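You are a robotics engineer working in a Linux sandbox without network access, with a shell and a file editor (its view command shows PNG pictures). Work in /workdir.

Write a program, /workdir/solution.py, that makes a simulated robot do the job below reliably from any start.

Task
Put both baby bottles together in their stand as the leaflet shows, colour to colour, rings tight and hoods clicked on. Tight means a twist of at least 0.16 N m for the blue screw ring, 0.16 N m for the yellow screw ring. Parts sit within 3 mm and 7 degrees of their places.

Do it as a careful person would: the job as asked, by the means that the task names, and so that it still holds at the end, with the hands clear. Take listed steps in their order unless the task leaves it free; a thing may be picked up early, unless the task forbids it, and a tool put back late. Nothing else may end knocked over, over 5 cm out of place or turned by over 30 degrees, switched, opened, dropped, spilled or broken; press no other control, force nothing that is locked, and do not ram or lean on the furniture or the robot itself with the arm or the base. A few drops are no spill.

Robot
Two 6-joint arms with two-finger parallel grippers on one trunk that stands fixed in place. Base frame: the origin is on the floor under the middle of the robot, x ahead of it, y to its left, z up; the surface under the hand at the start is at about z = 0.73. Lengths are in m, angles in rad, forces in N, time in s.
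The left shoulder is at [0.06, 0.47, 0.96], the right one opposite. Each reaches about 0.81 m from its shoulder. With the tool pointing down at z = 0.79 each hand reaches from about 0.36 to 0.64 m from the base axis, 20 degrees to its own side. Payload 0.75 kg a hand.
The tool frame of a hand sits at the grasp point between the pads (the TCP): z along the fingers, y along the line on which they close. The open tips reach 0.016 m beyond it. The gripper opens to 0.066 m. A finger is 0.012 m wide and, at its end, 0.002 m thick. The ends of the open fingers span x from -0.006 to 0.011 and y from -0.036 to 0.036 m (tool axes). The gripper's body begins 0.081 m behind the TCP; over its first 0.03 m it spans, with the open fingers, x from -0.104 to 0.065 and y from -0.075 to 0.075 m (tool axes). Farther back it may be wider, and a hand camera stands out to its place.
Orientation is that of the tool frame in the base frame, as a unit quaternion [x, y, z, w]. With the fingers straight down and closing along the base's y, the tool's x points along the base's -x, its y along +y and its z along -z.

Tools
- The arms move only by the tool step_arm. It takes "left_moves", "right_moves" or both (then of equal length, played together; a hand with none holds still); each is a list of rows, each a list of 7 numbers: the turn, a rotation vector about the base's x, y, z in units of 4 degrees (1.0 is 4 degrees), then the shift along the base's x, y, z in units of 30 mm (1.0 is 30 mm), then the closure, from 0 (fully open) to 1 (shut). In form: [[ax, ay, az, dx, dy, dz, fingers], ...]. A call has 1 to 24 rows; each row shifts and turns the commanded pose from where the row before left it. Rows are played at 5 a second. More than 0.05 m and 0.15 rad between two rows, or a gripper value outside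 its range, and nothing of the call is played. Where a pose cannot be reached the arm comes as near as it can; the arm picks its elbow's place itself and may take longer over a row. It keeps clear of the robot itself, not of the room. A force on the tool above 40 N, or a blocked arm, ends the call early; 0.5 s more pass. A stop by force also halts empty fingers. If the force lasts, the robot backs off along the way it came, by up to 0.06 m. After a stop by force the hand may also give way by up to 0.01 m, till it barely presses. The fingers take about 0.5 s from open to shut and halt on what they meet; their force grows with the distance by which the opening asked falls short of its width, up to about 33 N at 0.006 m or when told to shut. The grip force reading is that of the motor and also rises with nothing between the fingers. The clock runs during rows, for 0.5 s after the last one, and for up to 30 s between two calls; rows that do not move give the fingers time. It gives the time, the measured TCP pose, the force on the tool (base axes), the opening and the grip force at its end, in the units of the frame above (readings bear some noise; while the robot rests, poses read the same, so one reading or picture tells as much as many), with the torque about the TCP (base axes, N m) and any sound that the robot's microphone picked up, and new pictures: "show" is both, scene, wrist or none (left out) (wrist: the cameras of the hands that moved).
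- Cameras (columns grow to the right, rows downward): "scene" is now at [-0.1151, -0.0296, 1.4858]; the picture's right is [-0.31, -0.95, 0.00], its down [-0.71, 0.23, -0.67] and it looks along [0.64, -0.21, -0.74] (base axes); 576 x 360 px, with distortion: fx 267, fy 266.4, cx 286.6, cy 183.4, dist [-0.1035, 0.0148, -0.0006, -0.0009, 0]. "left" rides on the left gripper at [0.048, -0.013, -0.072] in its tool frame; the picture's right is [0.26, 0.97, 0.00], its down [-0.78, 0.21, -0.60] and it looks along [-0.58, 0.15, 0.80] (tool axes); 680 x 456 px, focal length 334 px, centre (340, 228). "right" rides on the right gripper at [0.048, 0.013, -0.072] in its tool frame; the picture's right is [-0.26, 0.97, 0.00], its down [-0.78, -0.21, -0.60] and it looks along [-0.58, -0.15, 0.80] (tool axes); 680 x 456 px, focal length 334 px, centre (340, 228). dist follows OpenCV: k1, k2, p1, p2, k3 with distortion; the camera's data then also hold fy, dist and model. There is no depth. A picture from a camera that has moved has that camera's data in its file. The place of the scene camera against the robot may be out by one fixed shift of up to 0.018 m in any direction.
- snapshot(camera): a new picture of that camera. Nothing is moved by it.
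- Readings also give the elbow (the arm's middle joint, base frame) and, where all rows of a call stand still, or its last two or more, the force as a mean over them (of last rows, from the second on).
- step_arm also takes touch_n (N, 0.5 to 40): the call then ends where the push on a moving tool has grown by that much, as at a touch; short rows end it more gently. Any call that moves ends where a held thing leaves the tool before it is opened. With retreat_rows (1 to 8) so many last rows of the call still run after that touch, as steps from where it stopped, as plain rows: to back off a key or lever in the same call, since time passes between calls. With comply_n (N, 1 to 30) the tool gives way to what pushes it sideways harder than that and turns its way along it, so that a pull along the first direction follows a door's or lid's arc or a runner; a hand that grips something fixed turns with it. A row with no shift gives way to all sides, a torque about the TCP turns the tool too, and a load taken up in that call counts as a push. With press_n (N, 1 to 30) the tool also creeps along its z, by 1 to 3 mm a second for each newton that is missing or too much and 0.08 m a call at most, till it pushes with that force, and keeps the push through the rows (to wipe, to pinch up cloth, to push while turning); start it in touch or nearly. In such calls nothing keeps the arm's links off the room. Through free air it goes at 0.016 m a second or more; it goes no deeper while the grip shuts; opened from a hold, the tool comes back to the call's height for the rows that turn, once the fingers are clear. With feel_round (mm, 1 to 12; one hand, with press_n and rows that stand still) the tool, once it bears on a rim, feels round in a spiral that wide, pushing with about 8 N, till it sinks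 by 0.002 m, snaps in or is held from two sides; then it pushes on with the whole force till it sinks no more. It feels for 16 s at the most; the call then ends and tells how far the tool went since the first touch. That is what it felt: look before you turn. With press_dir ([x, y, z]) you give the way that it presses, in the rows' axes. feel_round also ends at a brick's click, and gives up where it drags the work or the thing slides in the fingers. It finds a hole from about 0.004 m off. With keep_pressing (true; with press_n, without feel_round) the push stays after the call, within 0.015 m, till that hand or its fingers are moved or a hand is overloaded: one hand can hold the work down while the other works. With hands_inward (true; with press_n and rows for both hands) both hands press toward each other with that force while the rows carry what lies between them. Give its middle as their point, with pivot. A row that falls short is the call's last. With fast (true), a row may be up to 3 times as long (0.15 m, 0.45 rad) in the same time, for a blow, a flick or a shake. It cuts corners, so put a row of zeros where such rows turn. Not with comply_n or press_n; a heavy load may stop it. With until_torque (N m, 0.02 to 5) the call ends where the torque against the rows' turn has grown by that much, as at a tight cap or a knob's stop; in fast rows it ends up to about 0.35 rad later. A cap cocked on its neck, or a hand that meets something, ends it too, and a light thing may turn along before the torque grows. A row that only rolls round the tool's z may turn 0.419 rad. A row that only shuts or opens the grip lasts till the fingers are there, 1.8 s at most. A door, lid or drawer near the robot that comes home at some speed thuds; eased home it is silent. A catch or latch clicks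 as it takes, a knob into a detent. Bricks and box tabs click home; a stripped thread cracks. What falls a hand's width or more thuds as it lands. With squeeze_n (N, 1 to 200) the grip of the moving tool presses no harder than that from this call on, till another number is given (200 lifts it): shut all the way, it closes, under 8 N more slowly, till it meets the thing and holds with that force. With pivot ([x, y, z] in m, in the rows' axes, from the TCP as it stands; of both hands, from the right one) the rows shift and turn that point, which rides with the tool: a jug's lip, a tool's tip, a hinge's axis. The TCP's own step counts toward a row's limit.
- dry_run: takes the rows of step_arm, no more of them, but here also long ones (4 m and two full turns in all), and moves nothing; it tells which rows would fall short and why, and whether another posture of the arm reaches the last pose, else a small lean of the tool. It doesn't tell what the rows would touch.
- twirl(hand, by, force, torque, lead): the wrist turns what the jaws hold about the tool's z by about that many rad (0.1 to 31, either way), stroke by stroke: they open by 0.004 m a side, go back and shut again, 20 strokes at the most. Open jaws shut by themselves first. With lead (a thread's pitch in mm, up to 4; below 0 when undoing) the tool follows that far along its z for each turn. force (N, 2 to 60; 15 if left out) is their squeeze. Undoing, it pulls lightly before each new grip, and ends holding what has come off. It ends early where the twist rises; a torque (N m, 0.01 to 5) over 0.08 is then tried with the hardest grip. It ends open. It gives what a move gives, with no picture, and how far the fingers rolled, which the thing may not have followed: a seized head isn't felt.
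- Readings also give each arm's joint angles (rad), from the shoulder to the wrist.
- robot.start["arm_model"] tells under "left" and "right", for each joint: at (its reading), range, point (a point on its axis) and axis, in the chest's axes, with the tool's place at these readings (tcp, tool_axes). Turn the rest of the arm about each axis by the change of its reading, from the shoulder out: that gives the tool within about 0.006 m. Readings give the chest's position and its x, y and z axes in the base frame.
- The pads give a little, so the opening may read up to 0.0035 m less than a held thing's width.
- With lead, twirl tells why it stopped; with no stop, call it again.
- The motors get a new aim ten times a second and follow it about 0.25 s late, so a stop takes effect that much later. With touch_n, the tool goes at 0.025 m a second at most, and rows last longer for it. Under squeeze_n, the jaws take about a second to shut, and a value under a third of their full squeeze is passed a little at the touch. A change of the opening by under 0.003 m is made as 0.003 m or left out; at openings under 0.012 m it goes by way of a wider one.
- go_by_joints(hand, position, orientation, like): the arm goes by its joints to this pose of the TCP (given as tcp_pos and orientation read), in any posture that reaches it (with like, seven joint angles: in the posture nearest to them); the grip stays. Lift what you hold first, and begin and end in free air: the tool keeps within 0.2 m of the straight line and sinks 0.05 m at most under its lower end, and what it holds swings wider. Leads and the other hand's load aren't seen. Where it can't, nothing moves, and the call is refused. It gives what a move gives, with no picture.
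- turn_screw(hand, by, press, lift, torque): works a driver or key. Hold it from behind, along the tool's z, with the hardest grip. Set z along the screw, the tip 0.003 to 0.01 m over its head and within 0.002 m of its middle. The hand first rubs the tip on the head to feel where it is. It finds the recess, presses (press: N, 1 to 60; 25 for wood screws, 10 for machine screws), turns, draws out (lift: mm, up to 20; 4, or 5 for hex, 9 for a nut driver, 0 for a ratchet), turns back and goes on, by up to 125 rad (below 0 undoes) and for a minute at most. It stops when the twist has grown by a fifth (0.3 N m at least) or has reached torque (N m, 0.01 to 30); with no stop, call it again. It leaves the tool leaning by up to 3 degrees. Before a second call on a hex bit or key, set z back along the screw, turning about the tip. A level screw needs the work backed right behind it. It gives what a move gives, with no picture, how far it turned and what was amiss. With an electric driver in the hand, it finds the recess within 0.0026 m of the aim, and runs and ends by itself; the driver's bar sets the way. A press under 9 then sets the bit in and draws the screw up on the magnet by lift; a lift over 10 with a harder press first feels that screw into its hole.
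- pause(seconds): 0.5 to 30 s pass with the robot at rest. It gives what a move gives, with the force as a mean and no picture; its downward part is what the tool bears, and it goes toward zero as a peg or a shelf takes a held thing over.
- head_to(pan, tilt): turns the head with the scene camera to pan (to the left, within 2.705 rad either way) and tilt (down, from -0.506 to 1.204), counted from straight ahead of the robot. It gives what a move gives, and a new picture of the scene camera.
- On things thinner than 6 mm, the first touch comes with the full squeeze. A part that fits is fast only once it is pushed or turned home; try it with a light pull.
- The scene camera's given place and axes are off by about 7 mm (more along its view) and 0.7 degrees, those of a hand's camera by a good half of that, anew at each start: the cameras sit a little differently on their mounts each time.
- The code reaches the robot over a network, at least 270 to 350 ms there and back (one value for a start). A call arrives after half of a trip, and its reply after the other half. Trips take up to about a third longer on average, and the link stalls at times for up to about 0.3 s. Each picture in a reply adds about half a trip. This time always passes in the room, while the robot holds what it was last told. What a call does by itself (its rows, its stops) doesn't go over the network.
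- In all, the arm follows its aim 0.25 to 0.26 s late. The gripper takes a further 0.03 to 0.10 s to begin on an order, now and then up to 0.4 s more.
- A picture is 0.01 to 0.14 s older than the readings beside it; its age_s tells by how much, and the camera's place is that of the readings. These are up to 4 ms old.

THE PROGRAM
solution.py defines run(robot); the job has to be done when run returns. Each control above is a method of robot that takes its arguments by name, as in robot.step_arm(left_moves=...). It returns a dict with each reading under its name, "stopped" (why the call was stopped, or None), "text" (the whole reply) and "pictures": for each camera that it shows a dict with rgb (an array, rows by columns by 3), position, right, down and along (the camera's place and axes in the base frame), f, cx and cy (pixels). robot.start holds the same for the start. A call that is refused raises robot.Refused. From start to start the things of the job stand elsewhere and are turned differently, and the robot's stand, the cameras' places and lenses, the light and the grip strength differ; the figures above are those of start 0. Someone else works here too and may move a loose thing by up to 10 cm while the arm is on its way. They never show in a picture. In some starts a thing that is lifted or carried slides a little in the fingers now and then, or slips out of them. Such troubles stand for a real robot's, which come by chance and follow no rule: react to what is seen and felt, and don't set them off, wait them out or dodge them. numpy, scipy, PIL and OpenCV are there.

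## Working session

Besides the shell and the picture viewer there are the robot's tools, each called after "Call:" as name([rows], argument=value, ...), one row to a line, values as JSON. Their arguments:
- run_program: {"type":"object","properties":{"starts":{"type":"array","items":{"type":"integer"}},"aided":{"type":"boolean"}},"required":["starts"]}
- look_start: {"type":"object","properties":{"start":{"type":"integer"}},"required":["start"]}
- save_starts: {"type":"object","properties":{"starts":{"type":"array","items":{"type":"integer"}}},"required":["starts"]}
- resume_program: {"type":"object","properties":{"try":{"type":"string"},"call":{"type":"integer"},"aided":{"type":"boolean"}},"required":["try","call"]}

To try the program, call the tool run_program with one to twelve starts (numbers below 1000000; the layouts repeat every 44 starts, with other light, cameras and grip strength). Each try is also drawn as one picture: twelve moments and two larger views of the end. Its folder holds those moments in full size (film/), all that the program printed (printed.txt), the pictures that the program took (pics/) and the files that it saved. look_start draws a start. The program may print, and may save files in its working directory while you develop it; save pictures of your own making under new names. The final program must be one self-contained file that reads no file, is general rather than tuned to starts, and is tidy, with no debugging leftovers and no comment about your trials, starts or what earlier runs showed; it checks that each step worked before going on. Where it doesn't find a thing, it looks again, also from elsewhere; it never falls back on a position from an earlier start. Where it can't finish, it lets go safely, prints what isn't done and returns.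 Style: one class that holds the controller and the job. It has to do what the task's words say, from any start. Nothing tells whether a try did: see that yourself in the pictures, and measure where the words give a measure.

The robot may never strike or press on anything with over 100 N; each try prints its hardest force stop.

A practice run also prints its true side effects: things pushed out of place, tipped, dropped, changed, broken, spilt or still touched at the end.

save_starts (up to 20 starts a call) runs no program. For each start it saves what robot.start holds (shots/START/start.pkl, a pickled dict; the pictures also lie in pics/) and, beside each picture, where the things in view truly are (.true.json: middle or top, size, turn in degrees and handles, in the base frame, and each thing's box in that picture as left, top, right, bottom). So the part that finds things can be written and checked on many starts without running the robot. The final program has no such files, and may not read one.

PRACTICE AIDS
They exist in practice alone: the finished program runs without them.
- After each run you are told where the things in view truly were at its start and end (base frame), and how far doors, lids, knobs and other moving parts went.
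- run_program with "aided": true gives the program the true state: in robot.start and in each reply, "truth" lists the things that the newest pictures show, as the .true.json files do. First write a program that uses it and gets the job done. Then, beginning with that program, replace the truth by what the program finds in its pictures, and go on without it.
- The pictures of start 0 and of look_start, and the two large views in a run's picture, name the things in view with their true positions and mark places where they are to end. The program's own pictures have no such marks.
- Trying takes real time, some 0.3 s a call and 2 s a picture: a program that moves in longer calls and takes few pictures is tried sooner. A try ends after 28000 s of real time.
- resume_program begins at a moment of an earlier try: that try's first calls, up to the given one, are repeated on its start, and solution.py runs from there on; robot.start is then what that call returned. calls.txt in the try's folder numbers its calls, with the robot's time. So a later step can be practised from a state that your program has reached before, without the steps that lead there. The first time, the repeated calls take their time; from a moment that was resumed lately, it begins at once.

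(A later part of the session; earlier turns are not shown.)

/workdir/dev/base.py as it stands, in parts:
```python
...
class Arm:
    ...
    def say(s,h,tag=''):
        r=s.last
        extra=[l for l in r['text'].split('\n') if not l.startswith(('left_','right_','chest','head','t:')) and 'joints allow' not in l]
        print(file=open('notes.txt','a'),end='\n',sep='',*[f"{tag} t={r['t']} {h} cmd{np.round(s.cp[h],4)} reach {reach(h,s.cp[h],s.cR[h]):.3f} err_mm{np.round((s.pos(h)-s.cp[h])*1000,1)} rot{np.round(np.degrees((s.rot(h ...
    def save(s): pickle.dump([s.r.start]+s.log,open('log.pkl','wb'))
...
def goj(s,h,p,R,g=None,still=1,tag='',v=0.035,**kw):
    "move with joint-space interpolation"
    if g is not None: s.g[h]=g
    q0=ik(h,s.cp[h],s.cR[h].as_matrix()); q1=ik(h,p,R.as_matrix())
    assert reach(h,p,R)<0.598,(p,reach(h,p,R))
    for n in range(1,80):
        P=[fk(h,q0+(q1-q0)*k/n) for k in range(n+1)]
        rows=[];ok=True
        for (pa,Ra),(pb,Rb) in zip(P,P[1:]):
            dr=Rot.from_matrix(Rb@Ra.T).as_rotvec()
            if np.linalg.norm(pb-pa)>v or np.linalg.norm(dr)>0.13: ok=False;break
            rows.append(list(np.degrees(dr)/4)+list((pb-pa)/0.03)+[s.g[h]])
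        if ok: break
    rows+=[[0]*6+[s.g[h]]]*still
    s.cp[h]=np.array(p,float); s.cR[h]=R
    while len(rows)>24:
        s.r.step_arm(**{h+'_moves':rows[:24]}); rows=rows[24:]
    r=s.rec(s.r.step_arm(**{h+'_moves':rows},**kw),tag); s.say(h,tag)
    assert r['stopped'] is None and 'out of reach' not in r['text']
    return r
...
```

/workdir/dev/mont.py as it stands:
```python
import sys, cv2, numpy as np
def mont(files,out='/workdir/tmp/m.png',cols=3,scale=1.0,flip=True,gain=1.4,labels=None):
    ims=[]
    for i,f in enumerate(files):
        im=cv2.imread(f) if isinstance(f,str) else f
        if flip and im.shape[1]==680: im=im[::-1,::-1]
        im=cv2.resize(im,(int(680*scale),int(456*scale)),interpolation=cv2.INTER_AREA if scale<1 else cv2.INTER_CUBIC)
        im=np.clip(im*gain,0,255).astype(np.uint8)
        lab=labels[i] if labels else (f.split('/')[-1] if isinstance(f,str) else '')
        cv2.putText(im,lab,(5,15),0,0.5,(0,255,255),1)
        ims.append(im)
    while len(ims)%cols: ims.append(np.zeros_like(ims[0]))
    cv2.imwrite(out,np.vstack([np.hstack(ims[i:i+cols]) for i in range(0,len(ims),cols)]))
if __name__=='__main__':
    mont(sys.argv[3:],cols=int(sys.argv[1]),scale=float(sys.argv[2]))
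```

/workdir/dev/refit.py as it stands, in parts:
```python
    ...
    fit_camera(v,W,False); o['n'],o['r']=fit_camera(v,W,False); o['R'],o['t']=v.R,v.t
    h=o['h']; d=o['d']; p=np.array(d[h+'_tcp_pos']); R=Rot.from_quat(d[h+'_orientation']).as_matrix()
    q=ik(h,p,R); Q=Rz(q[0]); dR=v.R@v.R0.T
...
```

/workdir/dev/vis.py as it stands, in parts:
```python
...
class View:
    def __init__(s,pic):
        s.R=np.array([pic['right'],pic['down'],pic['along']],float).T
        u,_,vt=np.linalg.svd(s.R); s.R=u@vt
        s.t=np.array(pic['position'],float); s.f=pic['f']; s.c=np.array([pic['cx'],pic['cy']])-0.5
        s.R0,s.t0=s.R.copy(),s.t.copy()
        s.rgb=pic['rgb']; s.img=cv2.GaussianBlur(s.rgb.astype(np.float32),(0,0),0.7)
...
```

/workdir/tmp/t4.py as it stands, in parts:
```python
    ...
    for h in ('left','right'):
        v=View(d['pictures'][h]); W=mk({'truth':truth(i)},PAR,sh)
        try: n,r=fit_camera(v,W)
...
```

```bash
cd /workdir; cat > dev/core.py <<'E'
from types import SimpleNamespace

import cv2
import numpy as np
from scipy.spatial.transform import Rotation

UP = np.array([0.0, 0.0, 1.0])
TABLE_Z, BOARD_Z = 0.73, 0.74
SHOULDER = {"left": np.array([0.06, 0.47, 0.96]), "right": np.array([0.06, -0.47, 0.96])}
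UPPER_ARM, FOREARM, HAND, UPPER_ARM_BEND = 0.30594, 0.30, 0.1997, 0.1974
FRICTION_BAND = np.array([5.5, 12.0, 7.5, 2.0, 2.5, 4.0]) / 1000
CALIBRATION_SPREAD = np.array([.012, .008, .008, .04, .04, .05] + [.004] * 3 + [.007] * 3 + [.007, .004, .002])
COLOURS = ("blue", "yellow", "tan", "green", "white", "dark")
SOCKET_AT = {"blue": np.array([0, 0.055, 0.008]), "yellow": np.array([0, -0.055, 0.008])}


def unit(v):
    return v / np.maximum(np.linalg.norm(v, axis=-1, keepdims=True), 1e-12)


def sigmoid(x):
    return 1 / (1 + np.exp(-np.clip(x, -30, 30)))


def turn(vector):
    return cv2.Rodrigues(np.asarray(vector, float))[0]


def turn_of(matrix):
    return Rotation.from_matrix(matrix).as_rotvec()


def about_y(a):
    c, s = np.cos(a), np.sin(a)
    return np.array([[c, 0, s], [0, 1, 0], [-s, 0, c]])


def about_z(a):
    c, s = np.cos(a), np.sin(a)
    return np.array([[c, -s, 0], [s, c, 0], [0, 0, 1]])


def turn_between(a, b):
    axis = np.cross(a, b)
    if np.linalg.norm(axis) < 1e-9:
        return np.eye(3) if a @ b > 0 else about_y(np.pi)
    return turn(unit(axis) * np.arctan2(np.linalg.norm(axis), a @ b))


def tool_axes(heading, lean):
    """Fingers down, closing across the heading, their tips leaning along it."""
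    return about_z(heading) @ about_y(np.pi - lean)


def forward(hand, q):
    waist = about_z(q[0])
    forearm = waist @ about_y(q[1] + q[2])
    axes = forearm @ about_z(q[3]) @ about_y(q[4]) @ about_z(q[5])
    elbow = SHOULDER[hand] + UPPER_ARM * waist @ about_y(q[1] + UPPER_ARM_BEND)[:, 2]
    return elbow + FOREARM * forearm[:, 2] + HAND * axes[:, 2], axes


def inverse(hand, p, axes):
    wrist = p - HAND * axes[:, 2] - SHOULDER[hand]
    d = np.clip(np.linalg.norm(wrist), 0.05, UPPER_ARM + FOREARM - 1e-6)
    waist = np.arctan2(wrist[1], wrist[0])
    slope = np.arctan2(np.hypot(wrist[0], wrist[1]), wrist[2])
    upper = slope - np.arccos((UPPER_ARM ** 2 + d * d - FOREARM ** 2) / (2 * UPPER_ARM * d))
    fore = slope + np.arccos((FOREARM ** 2 + d * d - UPPER_ARM ** 2) / (2 * FOREARM * d))
    rest = (about_z(waist) @ about_y(fore)).T @ axes
    side = 1 if rest[0, 2] >= 0 else -1
    roll = np.arctan2(side * rest[1, 2], side * rest[0, 2])
    pitch = side * np.arccos(np.clip(rest[2, 2], -1, 1))
    rest = (about_z(roll) @ about_y(pitch)).T @ rest
    shoulder = upper - UPPER_ARM_BEND
    return np.array([waist, shoulder, fore - shoulder, roll, pitch, np.arctan2(rest[1, 0], rest[0, 0])])


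def camera_mount(hand):
    side = 1 if hand == "right" else -1
    right, along = unit(np.array([-0.256 * side, 0.9666, 0])), unit(np.array([-0.5767, -0.153 * side, 0.8027]))
    down = unit(np.cross(along, right))
    return np.array([0.0485, 0.013 * side, -0.0724]), np.column_stack([np.cross(down, along), down, along])


def lathe(points, creases=()):
    """A solid of revolution from its section in mm, listed outward along the foot and then upward."""
    rz = np.array(points, float) / 1000
    sides = np.diff(rz, axis=0)
    normal = np.unwrap(np.arctan2(-sides[:, 0], sides[:, 1]))
    samples = [[*(rz[i] + t * side), normal[i]] for i, side in enumerate(sides)
               for t in np.linspace(0, 1, int(np.ceil(np.linalg.norm(side) / 0.003)) + 1)]
    radius, height = rz.max(0)
    section = np.zeros((int(height * 4000) + 4, int(radius * 4000) + 4), np.uint8)
    cv2.fillPoly(section, [np.round(rz * 64000).astype(np.int32)], 1, shift=4)
    section = cv2.erode(section, np.ones((3, 3), np.uint8), borderType=cv2.BORDER_REPLICATE) > 0
    return SimpleNamespace(round=True, radius=radius, height=height, rz=rz, samples=np.array(samples), section=section,
                           creases=[(*rz[i], normal[i - 1], normal[i]) for i in creases])


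def slab(length, width, height):
    return SimpleNamespace(round=False, half=np.array([length, width]) / 2000, height=height / 1000)


def dome(radius, base, top, until=90, power=1.0, count=7):
    angles = np.radians(np.linspace(0, until, count))
    return list(zip(radius * np.cos(angles) ** power, base + (top - base) * np.sin(angles) ** power))


SHAPES = {
    "bottle": lathe([(0, 0), (24, 0), (27, 3), (27, 89.5), (21.2, 101), (21.2, 112), (18.8, 112), (18.8, 4), (0, 4)], (5, 6)),
    "teat": lathe([(0, 0), (17, 0), (17, 6.5), (21.5, 6.5), (21.5, 9.5), (16, 9.5)] + dome(16, 18, 34.3, 69) + dome(6.2, 43.5, 49.3), (4,)),
    "ring": lathe([(22, 18), (22, 0), (27, 0), (27, 13.8), (23.8, 13.8), (23.8, 21), (16.7, 21), (16.7, 18), (22, 18)], (3, 5, 6)),
    "hood": lathe([(0, 0), (26.5, 0)] + dome(26.5, 16.5, 48.7, power=0.73, count=10)),
    "socket": lathe([(28, 0), (31.5, 0), (31.5, 30), (28, 30), (28, 0)], (2, 3)),
    "plate": slab(90, 200, 8),
    "board": slab(300, 560, 10),
}


def hidden_by(shape, points, eye):
    """Which points the solid hides from the eye, both in the solid's frame."""
    hidden = np.zeros(len(points), bool)
    if not shape.round:
        return hidden
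    length = np.linalg.norm(eye - points, axis=1)
    d = (eye - points) / length[:, None]
    a = (d[:, :2] ** 2).sum(1) + 1e-12
    b = (points[:, :2] * d[:, :2]).sum(1)
    root = b * b - a * ((points[:, :2] ** 2).sum(1) - shape.radius ** 2)
    half = np.sqrt(np.maximum(root, 0))
    rise = np.where(abs(d[:, 2]) < 1e-9, 1e-9, d[:, 2])
    low, high = np.sort([-points[:, 2] / rise, (shape.height - points[:, 2]) / rise], axis=0)
    enter = np.maximum(np.maximum((-b - half) / a, low), 0.0008)
    leave = np.minimum(np.minimum((half - b) / a, high), length)
    k = np.flatnonzero((root > 0) & (leave > enter))
    if len(k):
        steps = enter[k, None] + (leave - enter)[k, None] * np.linspace(0, 1, 40)
        at = points[k, None] + steps[..., None] * d[k, None]
        r = np.minimum((np.hypot(at[..., 0], at[..., 1]) * 4000 + 0.5).astype(int), shape.section.shape[1] - 1)
        z = (at[..., 2] * 4000 + 0.5).astype(int)
        hidden[k] = (shape.section[np.clip(z, 0, shape.section.shape[0] - 1), r] & (z > 0)).any(1)
    return hidden


def slab_contour(shape, eye):
    points, normals = [], []
    for axis in (0, 1):
        for side in (-1, 1):
            if side * eye[axis] < shape.half[axis]:
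                along = np.arange(0.008 - shape.half[1 - axis], shape.half[1 - axis] - 0.007, 0.006)
                edge = np.full((len(along), 3), shape.height)
                edge[:, axis], edge[:, 1 - axis] = side * shape.half[axis], along
                normal = unit(np.cross(np.eye(3)[1 - axis], edge - eye))
                points.append(edge)
                normals.append(normal * np.sign(normal[:, axis] * side)[:, None])
    points = np.vstack(points)
    return points, np.vstack(normals), np.ones(len(points), bool)


def contour(shape, eye, count=60):
    """Edge points as the eye sees them, the normals of their planes of sight, and which are silhouette."""
    if not shape.round:
        return slab_contour(shape, eye)
    distance, bearing = max(np.hypot(eye[0], eye[1]), 1e-6), np.arctan2(eye[1], eye[0])
    r, z, angle = shape.samples.T
    nr, nz = np.cos(angle), np.sin(angle)
    phi = (np.arange(count) + 0.5) * 2 * np.pi / count - np.pi
    facing = nr[:, None] * (distance * np.cos(phi) - r[:, None]) + (nz * (eye[2] - z))[:, None]
    step = np.hypot(np.diff(r), np.diff(z))
    i, j = np.nonzero((facing[:-1] * facing[1:] < 0) & ((step < 1e-9) & (np.diff(angle) > 0))[:, None])
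    t = facing[i, j] / (facing[i, j] - facing[i + 1, j])
    cosine = (nr * r - nz * (eye[2] - z)) / np.maximum(nr * distance, 1e-9)
    k = np.flatnonzero((abs(cosine) < 1) & (np.r_[0, step] > 1e-9))
    at = np.r_[i, k, k]
    around = np.r_[phi[j], np.arccos(cosine[k]), -np.arccos(cosine[k])] + bearing
    outward = np.r_[nr[i] * (1 - t) + nr[i + 1] * t, nr[k], nr[k]]
    upward = np.r_[nz[i] * (1 - t) + nz[i + 1] * t, nz[k], nz[k]]
    points = [np.c_[r[at] * np.cos(around), r[at] * np.sin(around), z[at]]]
    normals = [unit(np.c_[outward * np.cos(around), outward * np.sin(around), upward])]
    for radius, height, *faces in shape.creases:
        seen = [np.cos(a) * (distance * np.cos(phi) - radius) + np.sin(a) * (eye[2] - height) > 0 for a in faces]
        around = phi[seen[0] & seen[1]] + bearing
        circle = np.c_[radius * np.cos(around), radius * np.sin(around), np.full(len(around), height)]
        points.append(circle)
        normals.append(unit(np.cross(np.cross(UP, circle), circle - eye)))
    silhouette = np.arange(sum(map(len, points))) < len(at)
    points, normals = np.vstack(points), np.vstack(normals)
    k = ~hidden_by(shape, points + normals * silhouette[:, None] * 0.0002, eye)
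    return points[k], normals[k], silhouette[k]


def make_thing(kind, colour, p, axes=np.eye(3)):
    if kind == "stand":
        pieces = [(SHAPES["plate"], "white", np.zeros(3))] + [(SHAPES["socket"], c, at) for c, at in SOCKET_AT.items()]
    else:
        pieces = [(SHAPES[kind], colour, np.zeros(3))]
    return SimpleNamespace(kind=kind, colour=colour, p=np.array(p, float), R=np.array(axes), pieces=pieces,
                           shape=pieces[0][0], name=f"{colour} {kind}", prior=None)


def set_prior(thing, shift, tilt, p=None, axes=None):
    """What is expected of a thing's pose before a picture is looked at: spreads in m and rad."""
    spread = np.r_[np.broadcast_to(shift, 3), tilt, tilt, 1e-3 if thing.shape.round else 0.05]
    thing.prior = ((thing.p if p is None else p).copy(), (thing.R if axes is None else axes).copy(), spread)


def colour_maps(rgb):
    """How much each pixel looks like each of COLOURS, once the light's cast is taken out."""
    smooth = cv2.GaussianBlur(rgb.astype(np.float32), (0, 0), 1.0)
    logs, light = np.log(smooth + 5), smooth.mean(2)
    red, blue = logs[..., 0] - logs[..., 1], logs[..., 2] - logs[..., 1]
    grey = (abs(red - 0.03) < 0.13) & (abs(blue + 0.1) < 0.14)
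    grey &= light > 0.6 * np.percentile(light, 97)
    cast = (np.median(red[grey]), np.median(blue[grey])) if grey.sum() > 2000 else (0.03, -0.1)
    red, blue = red - np.float32(cast[0]), blue - np.float32(cast[1])
    light = light / np.float32(np.percentile(light[grey], 70) if grey.sum() > 2000 else 125)
    vivid = sigmoid((np.hypot(red, blue) - 0.2) / 0.03) * sigmoid((light - 0.13) / 0.015)
    maps = [sigmoid((blue - red - 0.3) / 0.04) * sigmoid((blue - 0.04) / 0.03),
            sigmoid((-blue - 0.44) / 0.04) * sigmoid((red + 0.06) / 0.03),
            sigmoid((red - 0.11) / 0.015) * sigmoid((blue + 0.48) / 0.03) * sigmoid((-blue - 0.17) / 0.03),
            sigmoid((-red - 0.17) / 0.03) * sigmoid((-0.03 - blue) / 0.03),
            sigmoid((light - 0.5) / 0.05) * (1 - vivid),
            sigmoid((0.32 - light) / 0.025) * (1 - vivid)]
    return np.array(maps, np.float32), np.dstack([red, blue, light])


def project(view, points):
    local = (points - view.p) @ view.R
    return local[..., :2] / np.maximum(local[..., 2:], 1e-3) * view.f + view.centre


def likeness(view, colour, pixels):
    """The colour map(s) at these pixels; outside the picture all counts as hidden."""
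    x, y = np.rint(pixels[..., 0]).astype(int), np.rint(pixels[..., 1]).astype(int)
    height, width = view.maps.shape[1:]
    inside = (x >= 0) & (y >= 0) & (x < width) & (y < height)
    value = view.maps[colour, np.clip(y, 0, height - 1), np.clip(x, 0, width - 1)]
    return np.where(inside, value, np.equal(colour, DARK))


DARK = COLOURS.index("dark")


def outline(view, thing, others=(), count=60):
    """The edges of a thing that the view should show, less what the others hide."""
    eye = (view.p - thing.p) @ thing.R
    parts = []
    for shape, colour, offset in thing.pieces:
        points, normals, silhouette = contour(shape, eye - offset, count)
        parts.append((points + offset, normals, silhouette, np.full(len(points), COLOURS.index(colour))))
    points, normals, silhouette, colour = (np.concatenate(x) for x in zip(*parts))
    world = points @ thing.R.T + thing.p
    pixels = project(view, world)
    size = np.array(view.maps.shape[:0:-1])
    k = (pixels > 3).all(1) & (pixels < size - 4).all(1) & ((world - view.p) @ view.R[:, 2] > 0.02)
    for other in others:
        for shape, shade, offset in other.pieces:
            free = k & (colour != COLOURS.index(shade)) if other is thing else k
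            if shape.round and free.any():
                k[free] = ~hidden_by(shape, (world[free] - other.p) @ other.R - offset, (view.p - other.p) @ other.R - offset)
    return SimpleNamespace(points=points[k], pixels=pixels[k], silhouette=silhouette[k], colour=colour[k],
                           normals=unit((normals[k] @ thing.R.T @ view.R)[:, :2]))


def match_edges(view, thing, others, span):
    """Looks across each expected edge, span pixels either way, for the edge in the picture."""
    line = outline(view, thing, others)
    if not len(line.points):
        return None
    step = 0.5 if span <= 4 else 1.0
    offsets = np.arange(-span - step, span + step + 0.01, step)
    across, along = line.normals[:, None], line.normals[:, None, ::-1] * [-1, 1]
    at = line.pixels[:, None] + offsets[:, None] * across
    inner, outer = (sum(cv2.remap(view.image, (at + d * across + k * along).astype(np.float32), None, cv2.INTER_LINEAR,
                                  borderMode=cv2.BORDER_REPLICATE) for k in (-1.5, 0, 1.5)) / 3 for d in (-0.8, 0.8))
    slope = np.linalg.norm(inner - outer, axis=2)
    contrast = slope / (np.linalg.norm(inner + outer, axis=2) / 2 + 30)
    own_inside, own_outside = (likeness(view, line.colour[:, None], at + d * across) for d in (-2.5, 2.5))
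    clear = 1 - likeness(view, DARK, at + 3 * across)
    plausible = own_inside * np.where(line.silhouette[:, None], (1 - 0.6 * own_outside) * clear, own_outside)
    peak = np.zeros(slope.shape, bool)
    peak[:, 1:-1] = (slope[:, 1:-1] >= slope[:, :-2]) & (slope[:, 1:-1] > slope[:, 2:])
    score = peak * plausible * np.minimum(contrast / 0.12, 1 + contrast) * np.exp(-0.5 * (offsets / span) ** 2)
    i, j = np.arange(len(at)), np.clip(score.argmax(1), 1, len(offsets) - 2)
    before, top, after = slope[i, j - 1], slope[i, j], slope[i, j + 1]
    shift = offsets[j] + step * np.clip(0.5 * (before - after) / np.minimum(before - 2 * top + after, -1e-6), -0.5, 0.5)
    k = score[i, j] > 0.12
    visible = line.silhouette & (likeness(view, DARK, line.pixels + 3 * line.normals) < 0.5)
    weights = np.minimum(score[i, j], 1)[k]
    return SimpleNamespace(view=view, thing=thing, points=line.points[k], normals=line.normals[k], scale=span / 4,
                           pixels=(line.pixels + shift[:, None] * line.normals)[k], silhouette=line.silhouette[k],
                           weights=weights * 4 / max(1, np.sqrt(weights.sum() / 12)) / max(1, span / 2) ** 2,
                           expected=visible.sum(), confirmed=(visible & k & (abs(shift) < 1.5)).sum())


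def match_blob(view, thing, others, span):
    """The shift in the picture at which the thing's silhouette best encloses its colour."""
    line = outline(view, thing, others, 32)
    k = line.silhouette & (line.colour < 3)
    if k.sum() < 12:
        return None
    steps = np.arange(-span, span + 1, 2 if span < 45 else 3)
    shifts = np.stack(np.meshgrid(steps, steps), -1).reshape(-1, 1, 2)
    inner, outer = (line.pixels[k] + d * line.normals[k] + shifts for d in (-3, 3))
    score = ((likeness(view, line.colour[k], inner) - likeness(view, line.colour[k], outer))
             * (1 - likeness(view, DARK, outer))).mean(1)
    best = np.argmax(score - 0.05 * (shifts[:, 0] ** 2).sum(1) / span ** 2)
    if score[best] < 0.25:
        return None
    middle = line.points[k].mean(0)
    pixel = project(view, middle @ thing.R.T + thing.p) + shifts[best, 0]
    return SimpleNamespace(view=view, thing=thing, points=np.array([middle] * 2), normals=np.eye(2), scale=4.0,
                           pixels=np.array([pixel] * 2), weights=np.full(2, score[best] / 4), score=score[best])


def twist_equations(match):
    """Normal equations of a match for a shift and a turn of its thing about the base's origin."""
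    view, thing = match.view, match.thing
    world = match.points @ thing.R.T + thing.p
    local = (world - view.p) @ view.R
    miss = ((project(view, world) - match.pixels) * match.normals).sum(1)
    depth = np.maximum(local[:, 2:], 0.01)
    gradient = np.c_[match.normals, -(match.normals * local[:, :2] / depth).sum(1)] * view.f / depth @ view.R.T
    rows = np.c_[gradient, np.cross(world, gradient)]
    weights = match.weights / (1 + (miss / match.scale) ** 2)
    return (rows.T * weights) @ rows, rows.T @ (weights * miss)


def twist_about(p, axes):
    """Maps a shift of p and a turn about the given axes there to a twist about the origin."""
    return np.block([[np.eye(3), np.cross(p, axes.T).T], [np.zeros((3, 3)), axes]])


class BottleJob:
    def __init__(self, robot):
        self.robot = robot
        self.reading = robot.start
        self.arms = {hand: SimpleNamespace(calibration=np.zeros(15), slack=np.zeros(6), closure=0.0, load=None)
                     for hand in SHOULDER}
        self.things = []

    # Kinematics

    def joints(self, hand):
        axes = Rotation.from_quat(self.reading[hand + "_orientation"]).as_matrix()
        return inverse(hand, np.array(self.reading[hand + "_tcp_pos"]), axes)

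    def tool(self, hand, q=None, calibration=None):
        """The true pose of the tool at these joint readings."""
        c = self.arms[hand].calibration if calibration is None else calibration
        p, axes = forward(hand, (self.joints(hand) if q is None else q) + c[:6])
        return p + c[12:], axes

    def camera(self, hand, q, calibration=None):
        c = self.arms[hand].calibration if calibration is None else calibration
        p, axes = self.tool(hand, q, c)
        offset, mount = camera_mount(hand)
        return p + axes @ (offset + c[6:9]), axes @ turn(c[9:12]) @ mount

    def joints_for(self, hand, p, axes):
        c = self.arms[hand].calibration
        return inverse(hand, p - c[12:], axes) - c[:6]

    # Motion

    def play(self, hand, rows, **options):
        before = self.joints(hand)
        for first in range(0, len(rows), 24):
            last = first + 24 >= len(rows)
            settings = {k: v for k, v in options.items() if last or k != "show"}
            self.reading = self.robot.step_arm(**{hand + "_moves": rows[first:first + 24]}, **settings)
            if self.reading["stopped"] or "out of reach" in self.reading["text"]:
                self.arms[hand].slack = np.zeros(6)
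                return False
        return True

    def follow(self, hand, path, rest=0, **options):
        """Plays joint waypoints, leading each joint by its band of friction."""
        arm = self.arms[hand]
        start = q = self.joints(hand)
        slack = arm.slack
        aim = forward(hand, q + FRICTION_BAND * slack)
        rows = []
        for waypoint in path:
            slack = np.where(abs(waypoint - q) > 2e-4, np.sign(waypoint - q), slack)
            q, last = waypoint, aim
            aim = forward(hand, q + FRICTION_BAND * slack)
            rows.append([*np.degrees(turn_of(aim[1] @ last[1].T)) / 4, *(aim[0] - last[0]) / 0.03, arm.closure])
        arm.slack = slack
        rows += [[0.0] * 6 + [arm.closure]] * rest
        return self.play(hand, [[float(x) for x in row] for row in rows], **options)

    def line(self, hand, p, axes, step=0.03, start=None):
        """Joint waypoints along a straight line of the tool."""
        p0, axes0 = start or self.tool(hand)
        rotation = turn_of(axes @ axes0.T)
        count = int(max(1, np.ceil(np.linalg.norm(p - p0) / step), np.ceil(np.linalg.norm(rotation) / 0.1)))
        return [self.joints_for(hand, p0 + (p - p0) * t, turn(rotation * t) @ axes0)
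                for t in np.arange(1, count + 1) / count]

    def sweep(self, hand, q, start=None):
        """Joint waypoints along a straight line of the joints."""
        start = self.joints(hand) if start is None else start
        poses = [forward(hand, start + (q - start) * t) for t in np.linspace(0, 1, 9)]
        need = max(max(np.linalg.norm(b[0] - a[0]) / 0.03, np.linalg.norm(turn_of(b[1] @ a[1].T)) / 0.11)
                   for a, b in zip(poses, poses[1:]))
        count = int(np.ceil(8 * need)) or 1
        return [start + (q - start) * (i + 1) / count for i in range(count)]

    def settle(self, hand, p, axes, point=np.zeros(3), within=0.0007, tries=6):
        """Corrects the joints until a point that rides with the tool is where that pose puts it."""
        goal = self.joints_for(hand, p, axes)
        for attempt in range(tries + 1):
            now, now_axes = self.tool(hand)
            miss = (p + axes @ point - now - now_axes @ point) * [1, 1, 0.6]
            if attempt == tries or (np.linalg.norm(miss) < within and np.linalg.norm(turn_of(axes @ now_axes.T)) < 0.015):
                break
            q = self.joints(hand)
            error = goal - q
            error[3:] *= abs(error[3:]) > 0.005
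            rows = np.column_stack([(np.subtract(*[a + b @ point for a, b in (self.tool(hand, q + d), (now, now_axes))])) / 1e-4
                                    for d in np.eye(6) * 1e-4])
            error[:3] = np.linalg.solve(rows[:, :3].T @ rows[:, :3] + 1e-4 * np.eye(3),
                                        rows[:, :3].T @ (p + axes @ point - now - now_axes @ point - rows[:, 3:] @ error[3:]))
            error[:3] *= abs(error[:3]) * np.linalg.norm(rows[:, :3], axis=0) > within * 0.45
            self.follow(hand, [q + error])
        self.note(f"   settle {attempt} miss {np.round(miss * 1000, 1)}")
        return np.linalg.norm(miss)

    def grip(self, hand, closure, **options):
        self.arms[hand].closure = closure
        self.play(hand, [[0.0] * 6 + [closure]], **options)
        return self.reading[hand + "_gripper_width"]

    # Seeing

    def view(self, hand, picture=None):
        picture = picture or self.robot.snapshot(camera=hand)["pictures"][hand]
        rgb = np.asarray(picture["rgb"])
        view = SimpleNamespace(hand=hand, f=picture["f"], centre=np.array([picture["cx"], picture["cy"]]) - 0.5, error=np.zeros(6))
        given = np.array(picture["position"]), Rotation.from_matrix(
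            np.column_stack([picture["right"], picture["down"], picture["along"]])).as_matrix()
        if hand == "scene":
            lens = np.array([[view.f, 0, view.centre[0]], [0, picture.get("fy", view.f), view.centre[1]], [0, 0, 1]])
            view.f, view.centre = view.f * 2, np.array(rgb.shape[1::-1]) - 0.5
            straight = np.array([[view.f, 0, view.centre[0]], [0, view.f, view.centre[1]], [0, 0, 1]])
            lookup = cv2.initUndistortRectifyMap(lens, np.array(picture.get("dist", np.zeros(5)), float), None, straight,
                                                 (2 * rgb.shape[1], 2 * rgb.shape[0]), cv2.CV_32FC1)
            rgb = cv2.remap(rgb, *lookup, cv2.INTER_CUBIC)
            view.given = given
        else:
            view.q = inverse(hand, np.array(self.reading[hand + "_tcp_pos"]), given[1] @ camera_mount(hand)[1].T)
        view.rgb = rgb
        view.image = cv2.GaussianBlur(rgb.astype(np.float32), (0, 0), 0.7)
        view.maps, view.tone = colour_maps(rgb)
        self.aim_view(view)
        return view

    def aim_view(self, view):
        p, axes = view.given if view.hand == "scene" else self.camera(view.hand, view.q)
        view.p, view.R = p + view.error[:3], turn(view.error[3:]) @ axes

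    def adjust(self, matches, things, calibrate=(), slack=(0.0003, 0.001)):
        """One Gauss-Newton step on the things' poses, the views' own errors and the named arms' calibration."""
        matches = [m for m in matches if m is not None and len(m.points)]
        views = list({id(m.view): m.view for m in matches}.values())
        column, spreads, misses = {}, [], []

        def add(key, spread, miss):
            column[key] = slice(len(spreads), len(spreads) + len(spread))
            spreads.extend(spread)
            misses.extend(miss)

        for hand in calibrate:
            add(hand, CALIBRATION_SPREAD, self.arms[hand].calibration)
        for thing in things:
            p, axes, spread = thing.prior
            rotation = turn_of(turn_between(axes[:, 2], thing.R[:, 2]) if thing.shape.round else thing.R @ axes.T)
            add(id(thing), spread, np.r_[thing.p - p, rotation @ thing.R])
        for view in views:
            add(id(view), np.repeat((0.015, 0.015) if view.hand == "scene" else slack, 3), view.error)
        normal = np.diag(np.array(spreads) ** -2.0)
        gradient = normal @ misses
        motions = {}
        for view in views:
            motion = np.zeros((6, len(spreads)))
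            motion[:, column[id(view)]] = np.eye(6)
            if view.hand in calibrate:
                p, axes = self.camera(view.hand, view.q)
                for i, d in enumerate(np.eye(15) * 1e-5):
                    moved, turned = self.camera(view.hand, view.q, self.arms[view.hand].calibration + d)
                    motion[:, column[view.hand].start + i] = np.r_[moved - p, turn_of(turned @ axes.T)] / 1e-5
            motions[id(view)] = twist_about(view.p, np.eye(3)) @ motion
        for match in matches:
            motion = -motions[id(match.view)]
            if id(match.thing) in column:
                motion[:, column[id(match.thing)]] = twist_about(match.thing.p, match.thing.R)
            square, slope = twist_equations(match)
            normal += motion.T @ square @ motion
            gradient += motion.T @ slope
        covariance = np.linalg.inv(normal)
        step = -covariance @ gradient
        for hand in calibrate:
            self.arms[hand].calibration = self.arms[hand].calibration + step[column[hand]]
            self.arms[hand].doubt = np.sqrt(np.diag(covariance))[column[hand]]
        for thing in things:
            change = step[column[id(thing)]]
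            thing.p, thing.R = thing.p + change[:3], thing.R @ turn(change[3:])
            thing.doubt = np.sqrt(np.diag(covariance))[column[id(thing)]]
        for view in views:
            view.error = view.error + step[column[id(view)]]
            self.aim_view(view)

    def fit(self, views, things, spans=(10, 7, 4, 3, 2, 2), fixed=(), calibrate=()):
        """Fits the things to the pictures' edges; gives each one's confirmed share of outline."""
        for span in spans:
            matches = [match_edges(view, thing, self.things, span) for view in views for thing in [*things, *fixed]]
            for _ in range(3):
                self.adjust(matches, things, calibrate)
            for view in views:
                self.aim_view(view)
        own = [[m for m in matches if m is not None and m.thing is thing] for thing in things]
        return [sum(m.confirmed for m in ms) / max(30, sum(m.expected for m in ms)) for ms in own]

    def note(self, text):
        with open("notes.txt", "a") as f:
            print(text, file=f)
E
cat > dev/dbg.py <<'E'
from core import *
import pickle
np.set_printoptions(linewidth=200,suppress=True)
def draw(v,things,s=1,gain=1.4):
    im=np.clip(cv2.resize(v.rgb[...,::-1],None,fx=s,fy=s,interpolation=cv2.INTER_CUBIC)*gain,0,255).astype(np.uint8)
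    for t in things:
        l=outline(v,t,things)
        for p,k in zip((l.pixels+.5)*s-.5,l.silhouette): cv2.circle(im,tuple(np.round(p*8).astype(int)),6,(0,0,255) if k else (255,0,255),-1,shift=3)
    return im
def from_truth(truth):
    out=[]
    for t in truth:
        n=t['name'].split(); c=t['centre']
        if n[-1]=='leaflet': continue
        out.append(make_thing(n[-1],{'teat':'tan','stand':'white'}.get(n[-1],n[0]),[c[0],c[1],t['foot_top_z'][0]]))
    return out
E
cat > tmp/t5.py <<'E'
import sys; sys.path.insert(0,'dev')
from dbg import *; import time
from mont import mont
for run in sys.argv[1:]:
  L=pickle.load(open(f'runs/{run}/log.pkl','rb'))
  J=BottleJob(SimpleNamespace(start=L[0]))
  T={}
  for d in L:
    for t in d.get('truth',[]): T.setdefault((t['name'],round(t['centre'][0]*20),round(t['centre'][1]*20)),t)
  J.things=from_truth(T.values()); true=[t.p.copy() for t in J.things]
  V=[]
  for d in L[1:]:
    for h,p in d['pictures'].items():
        if h!='scene' and h+'_tcp_pos' in d and sum(v.hand==h for v in V)<10: J.reading=d; V.append(J.view(h,p))
  for t in J.things: set_prior(t,[.02,.02,.0005],.003)
  t0=time.time()
  for span in (50,16):
    M=[match_blob(v,t,J.things,span) for v in V for t in J.things]
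    for i in range(8): J.adjust(M,J.things,SHOULDER)
    for v in V: J.aim_view(v)
  q=J.fit(V,J.things,calibrate=SHOULDER)
  print(run,time.time()-t0,np.round(q,2))
  for h,a in J.arms.items():
    k=np.array([57.3]*6+[1000]*3+[57.3]*3+[1000]*3); print(h,np.round(a.calibration*k,1)); print('  +-',np.round(a.doubt*k,2))
  print(np.round([(t.p-p)*1000 for t,p in zip(J.things,true)],1).T); print('view err',np.round(np.std([v.error for v in V],0)*1000,2))
  pickle.dump({h:a.calibration for h,a in J.arms.items()}|{'things':J.things},open(f'tmp/cal_{run}.pkl','wb'))
E
python3 tmp/t5.py 010_start1 012_start13
```

```text
010_start1 5.730902433395386 [0.92 0.84 0.9  0.9  0.89 0.98 0.9  0.89 0.93 0.95]
left [-0.1 -0.3  0.  -0.2 -0.8  3.   4.5  2.2 -0.6 -0.   0.4  0.   1.9 -0.3 -0.8]
  +- [0.35 0.09 0.16 0.05 0.15 0.4  0.21 0.42 0.81 0.03 0.03 0.4  4.91 2.64 1.27]
right [ 0.8  0.  -0.5 -2.4 -2.6  0.6 -0.1  2.2  2.5 -0.4  0.2 -0.  -7.1  0.8 -0.1]
  +- [0.35 0.11 0.17 0.05 0.13 0.41 0.2  0.38 1.02 0.03 0.03 0.4  4.73 2.65 1.39]
[[ 4.3  4.2  4.   4.3  4.1  4.4  4.6  3.8  4.2  4.5]
 [-0.9 -0.9 -1.  -1.1 -1.1 -1.2 -1.1 -1.  -1.  -1.1]
 [ 0.2  0.5  0.5  0.5  0.   0.8 -0.4  0.1 -0.9 -1.4]]
view err [0.1  0.11 0.13 0.25 0.33 0.41]
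012_start13 5.781940221786499 [0.85 0.83 0.88 0.89 0.89 0.98 0.89 0.98 0.88 0.94]
left [ 0.4 -0.4  0.1 -0.6  2.3  1.8  4.9  2.5 -0.8 -0.2  0.3  0.   0.8  0.9 -1.4]
  +- [0.35 0.09 0.15 0.05 0.14 0.41 0.19 0.42 0.79 0.03 0.03 0.4  5.   2.63 1.21]
right [-0.7 -0.4  0.3  2.9  2.   0.3  3.9  1.8 -1.5 -0.3 -0.  -0.   4.4 -1.6 -1. ]
  +- [0.36 0.08 0.15 0.05 0.14 0.41 0.2  0.42 0.94 0.03 0.03 0.4  4.71 2.63 1.35]
[[-5.2 -4.3 -3.8 -4.2 -3.7 -4.9 -4.1 -3.4 -4.4 -4.2]
 [ 2.3  1.5  2.2  2.3  1.7  1.7  1.5  2.3  2.   1.8]
 [ 0.2  0.8  0.7  0.9 -0.4  0.  -0.4  0.3 -0.8 -1.3]]
view err [0.17 0.18 0.16 0.47 0.38 0.44]
```

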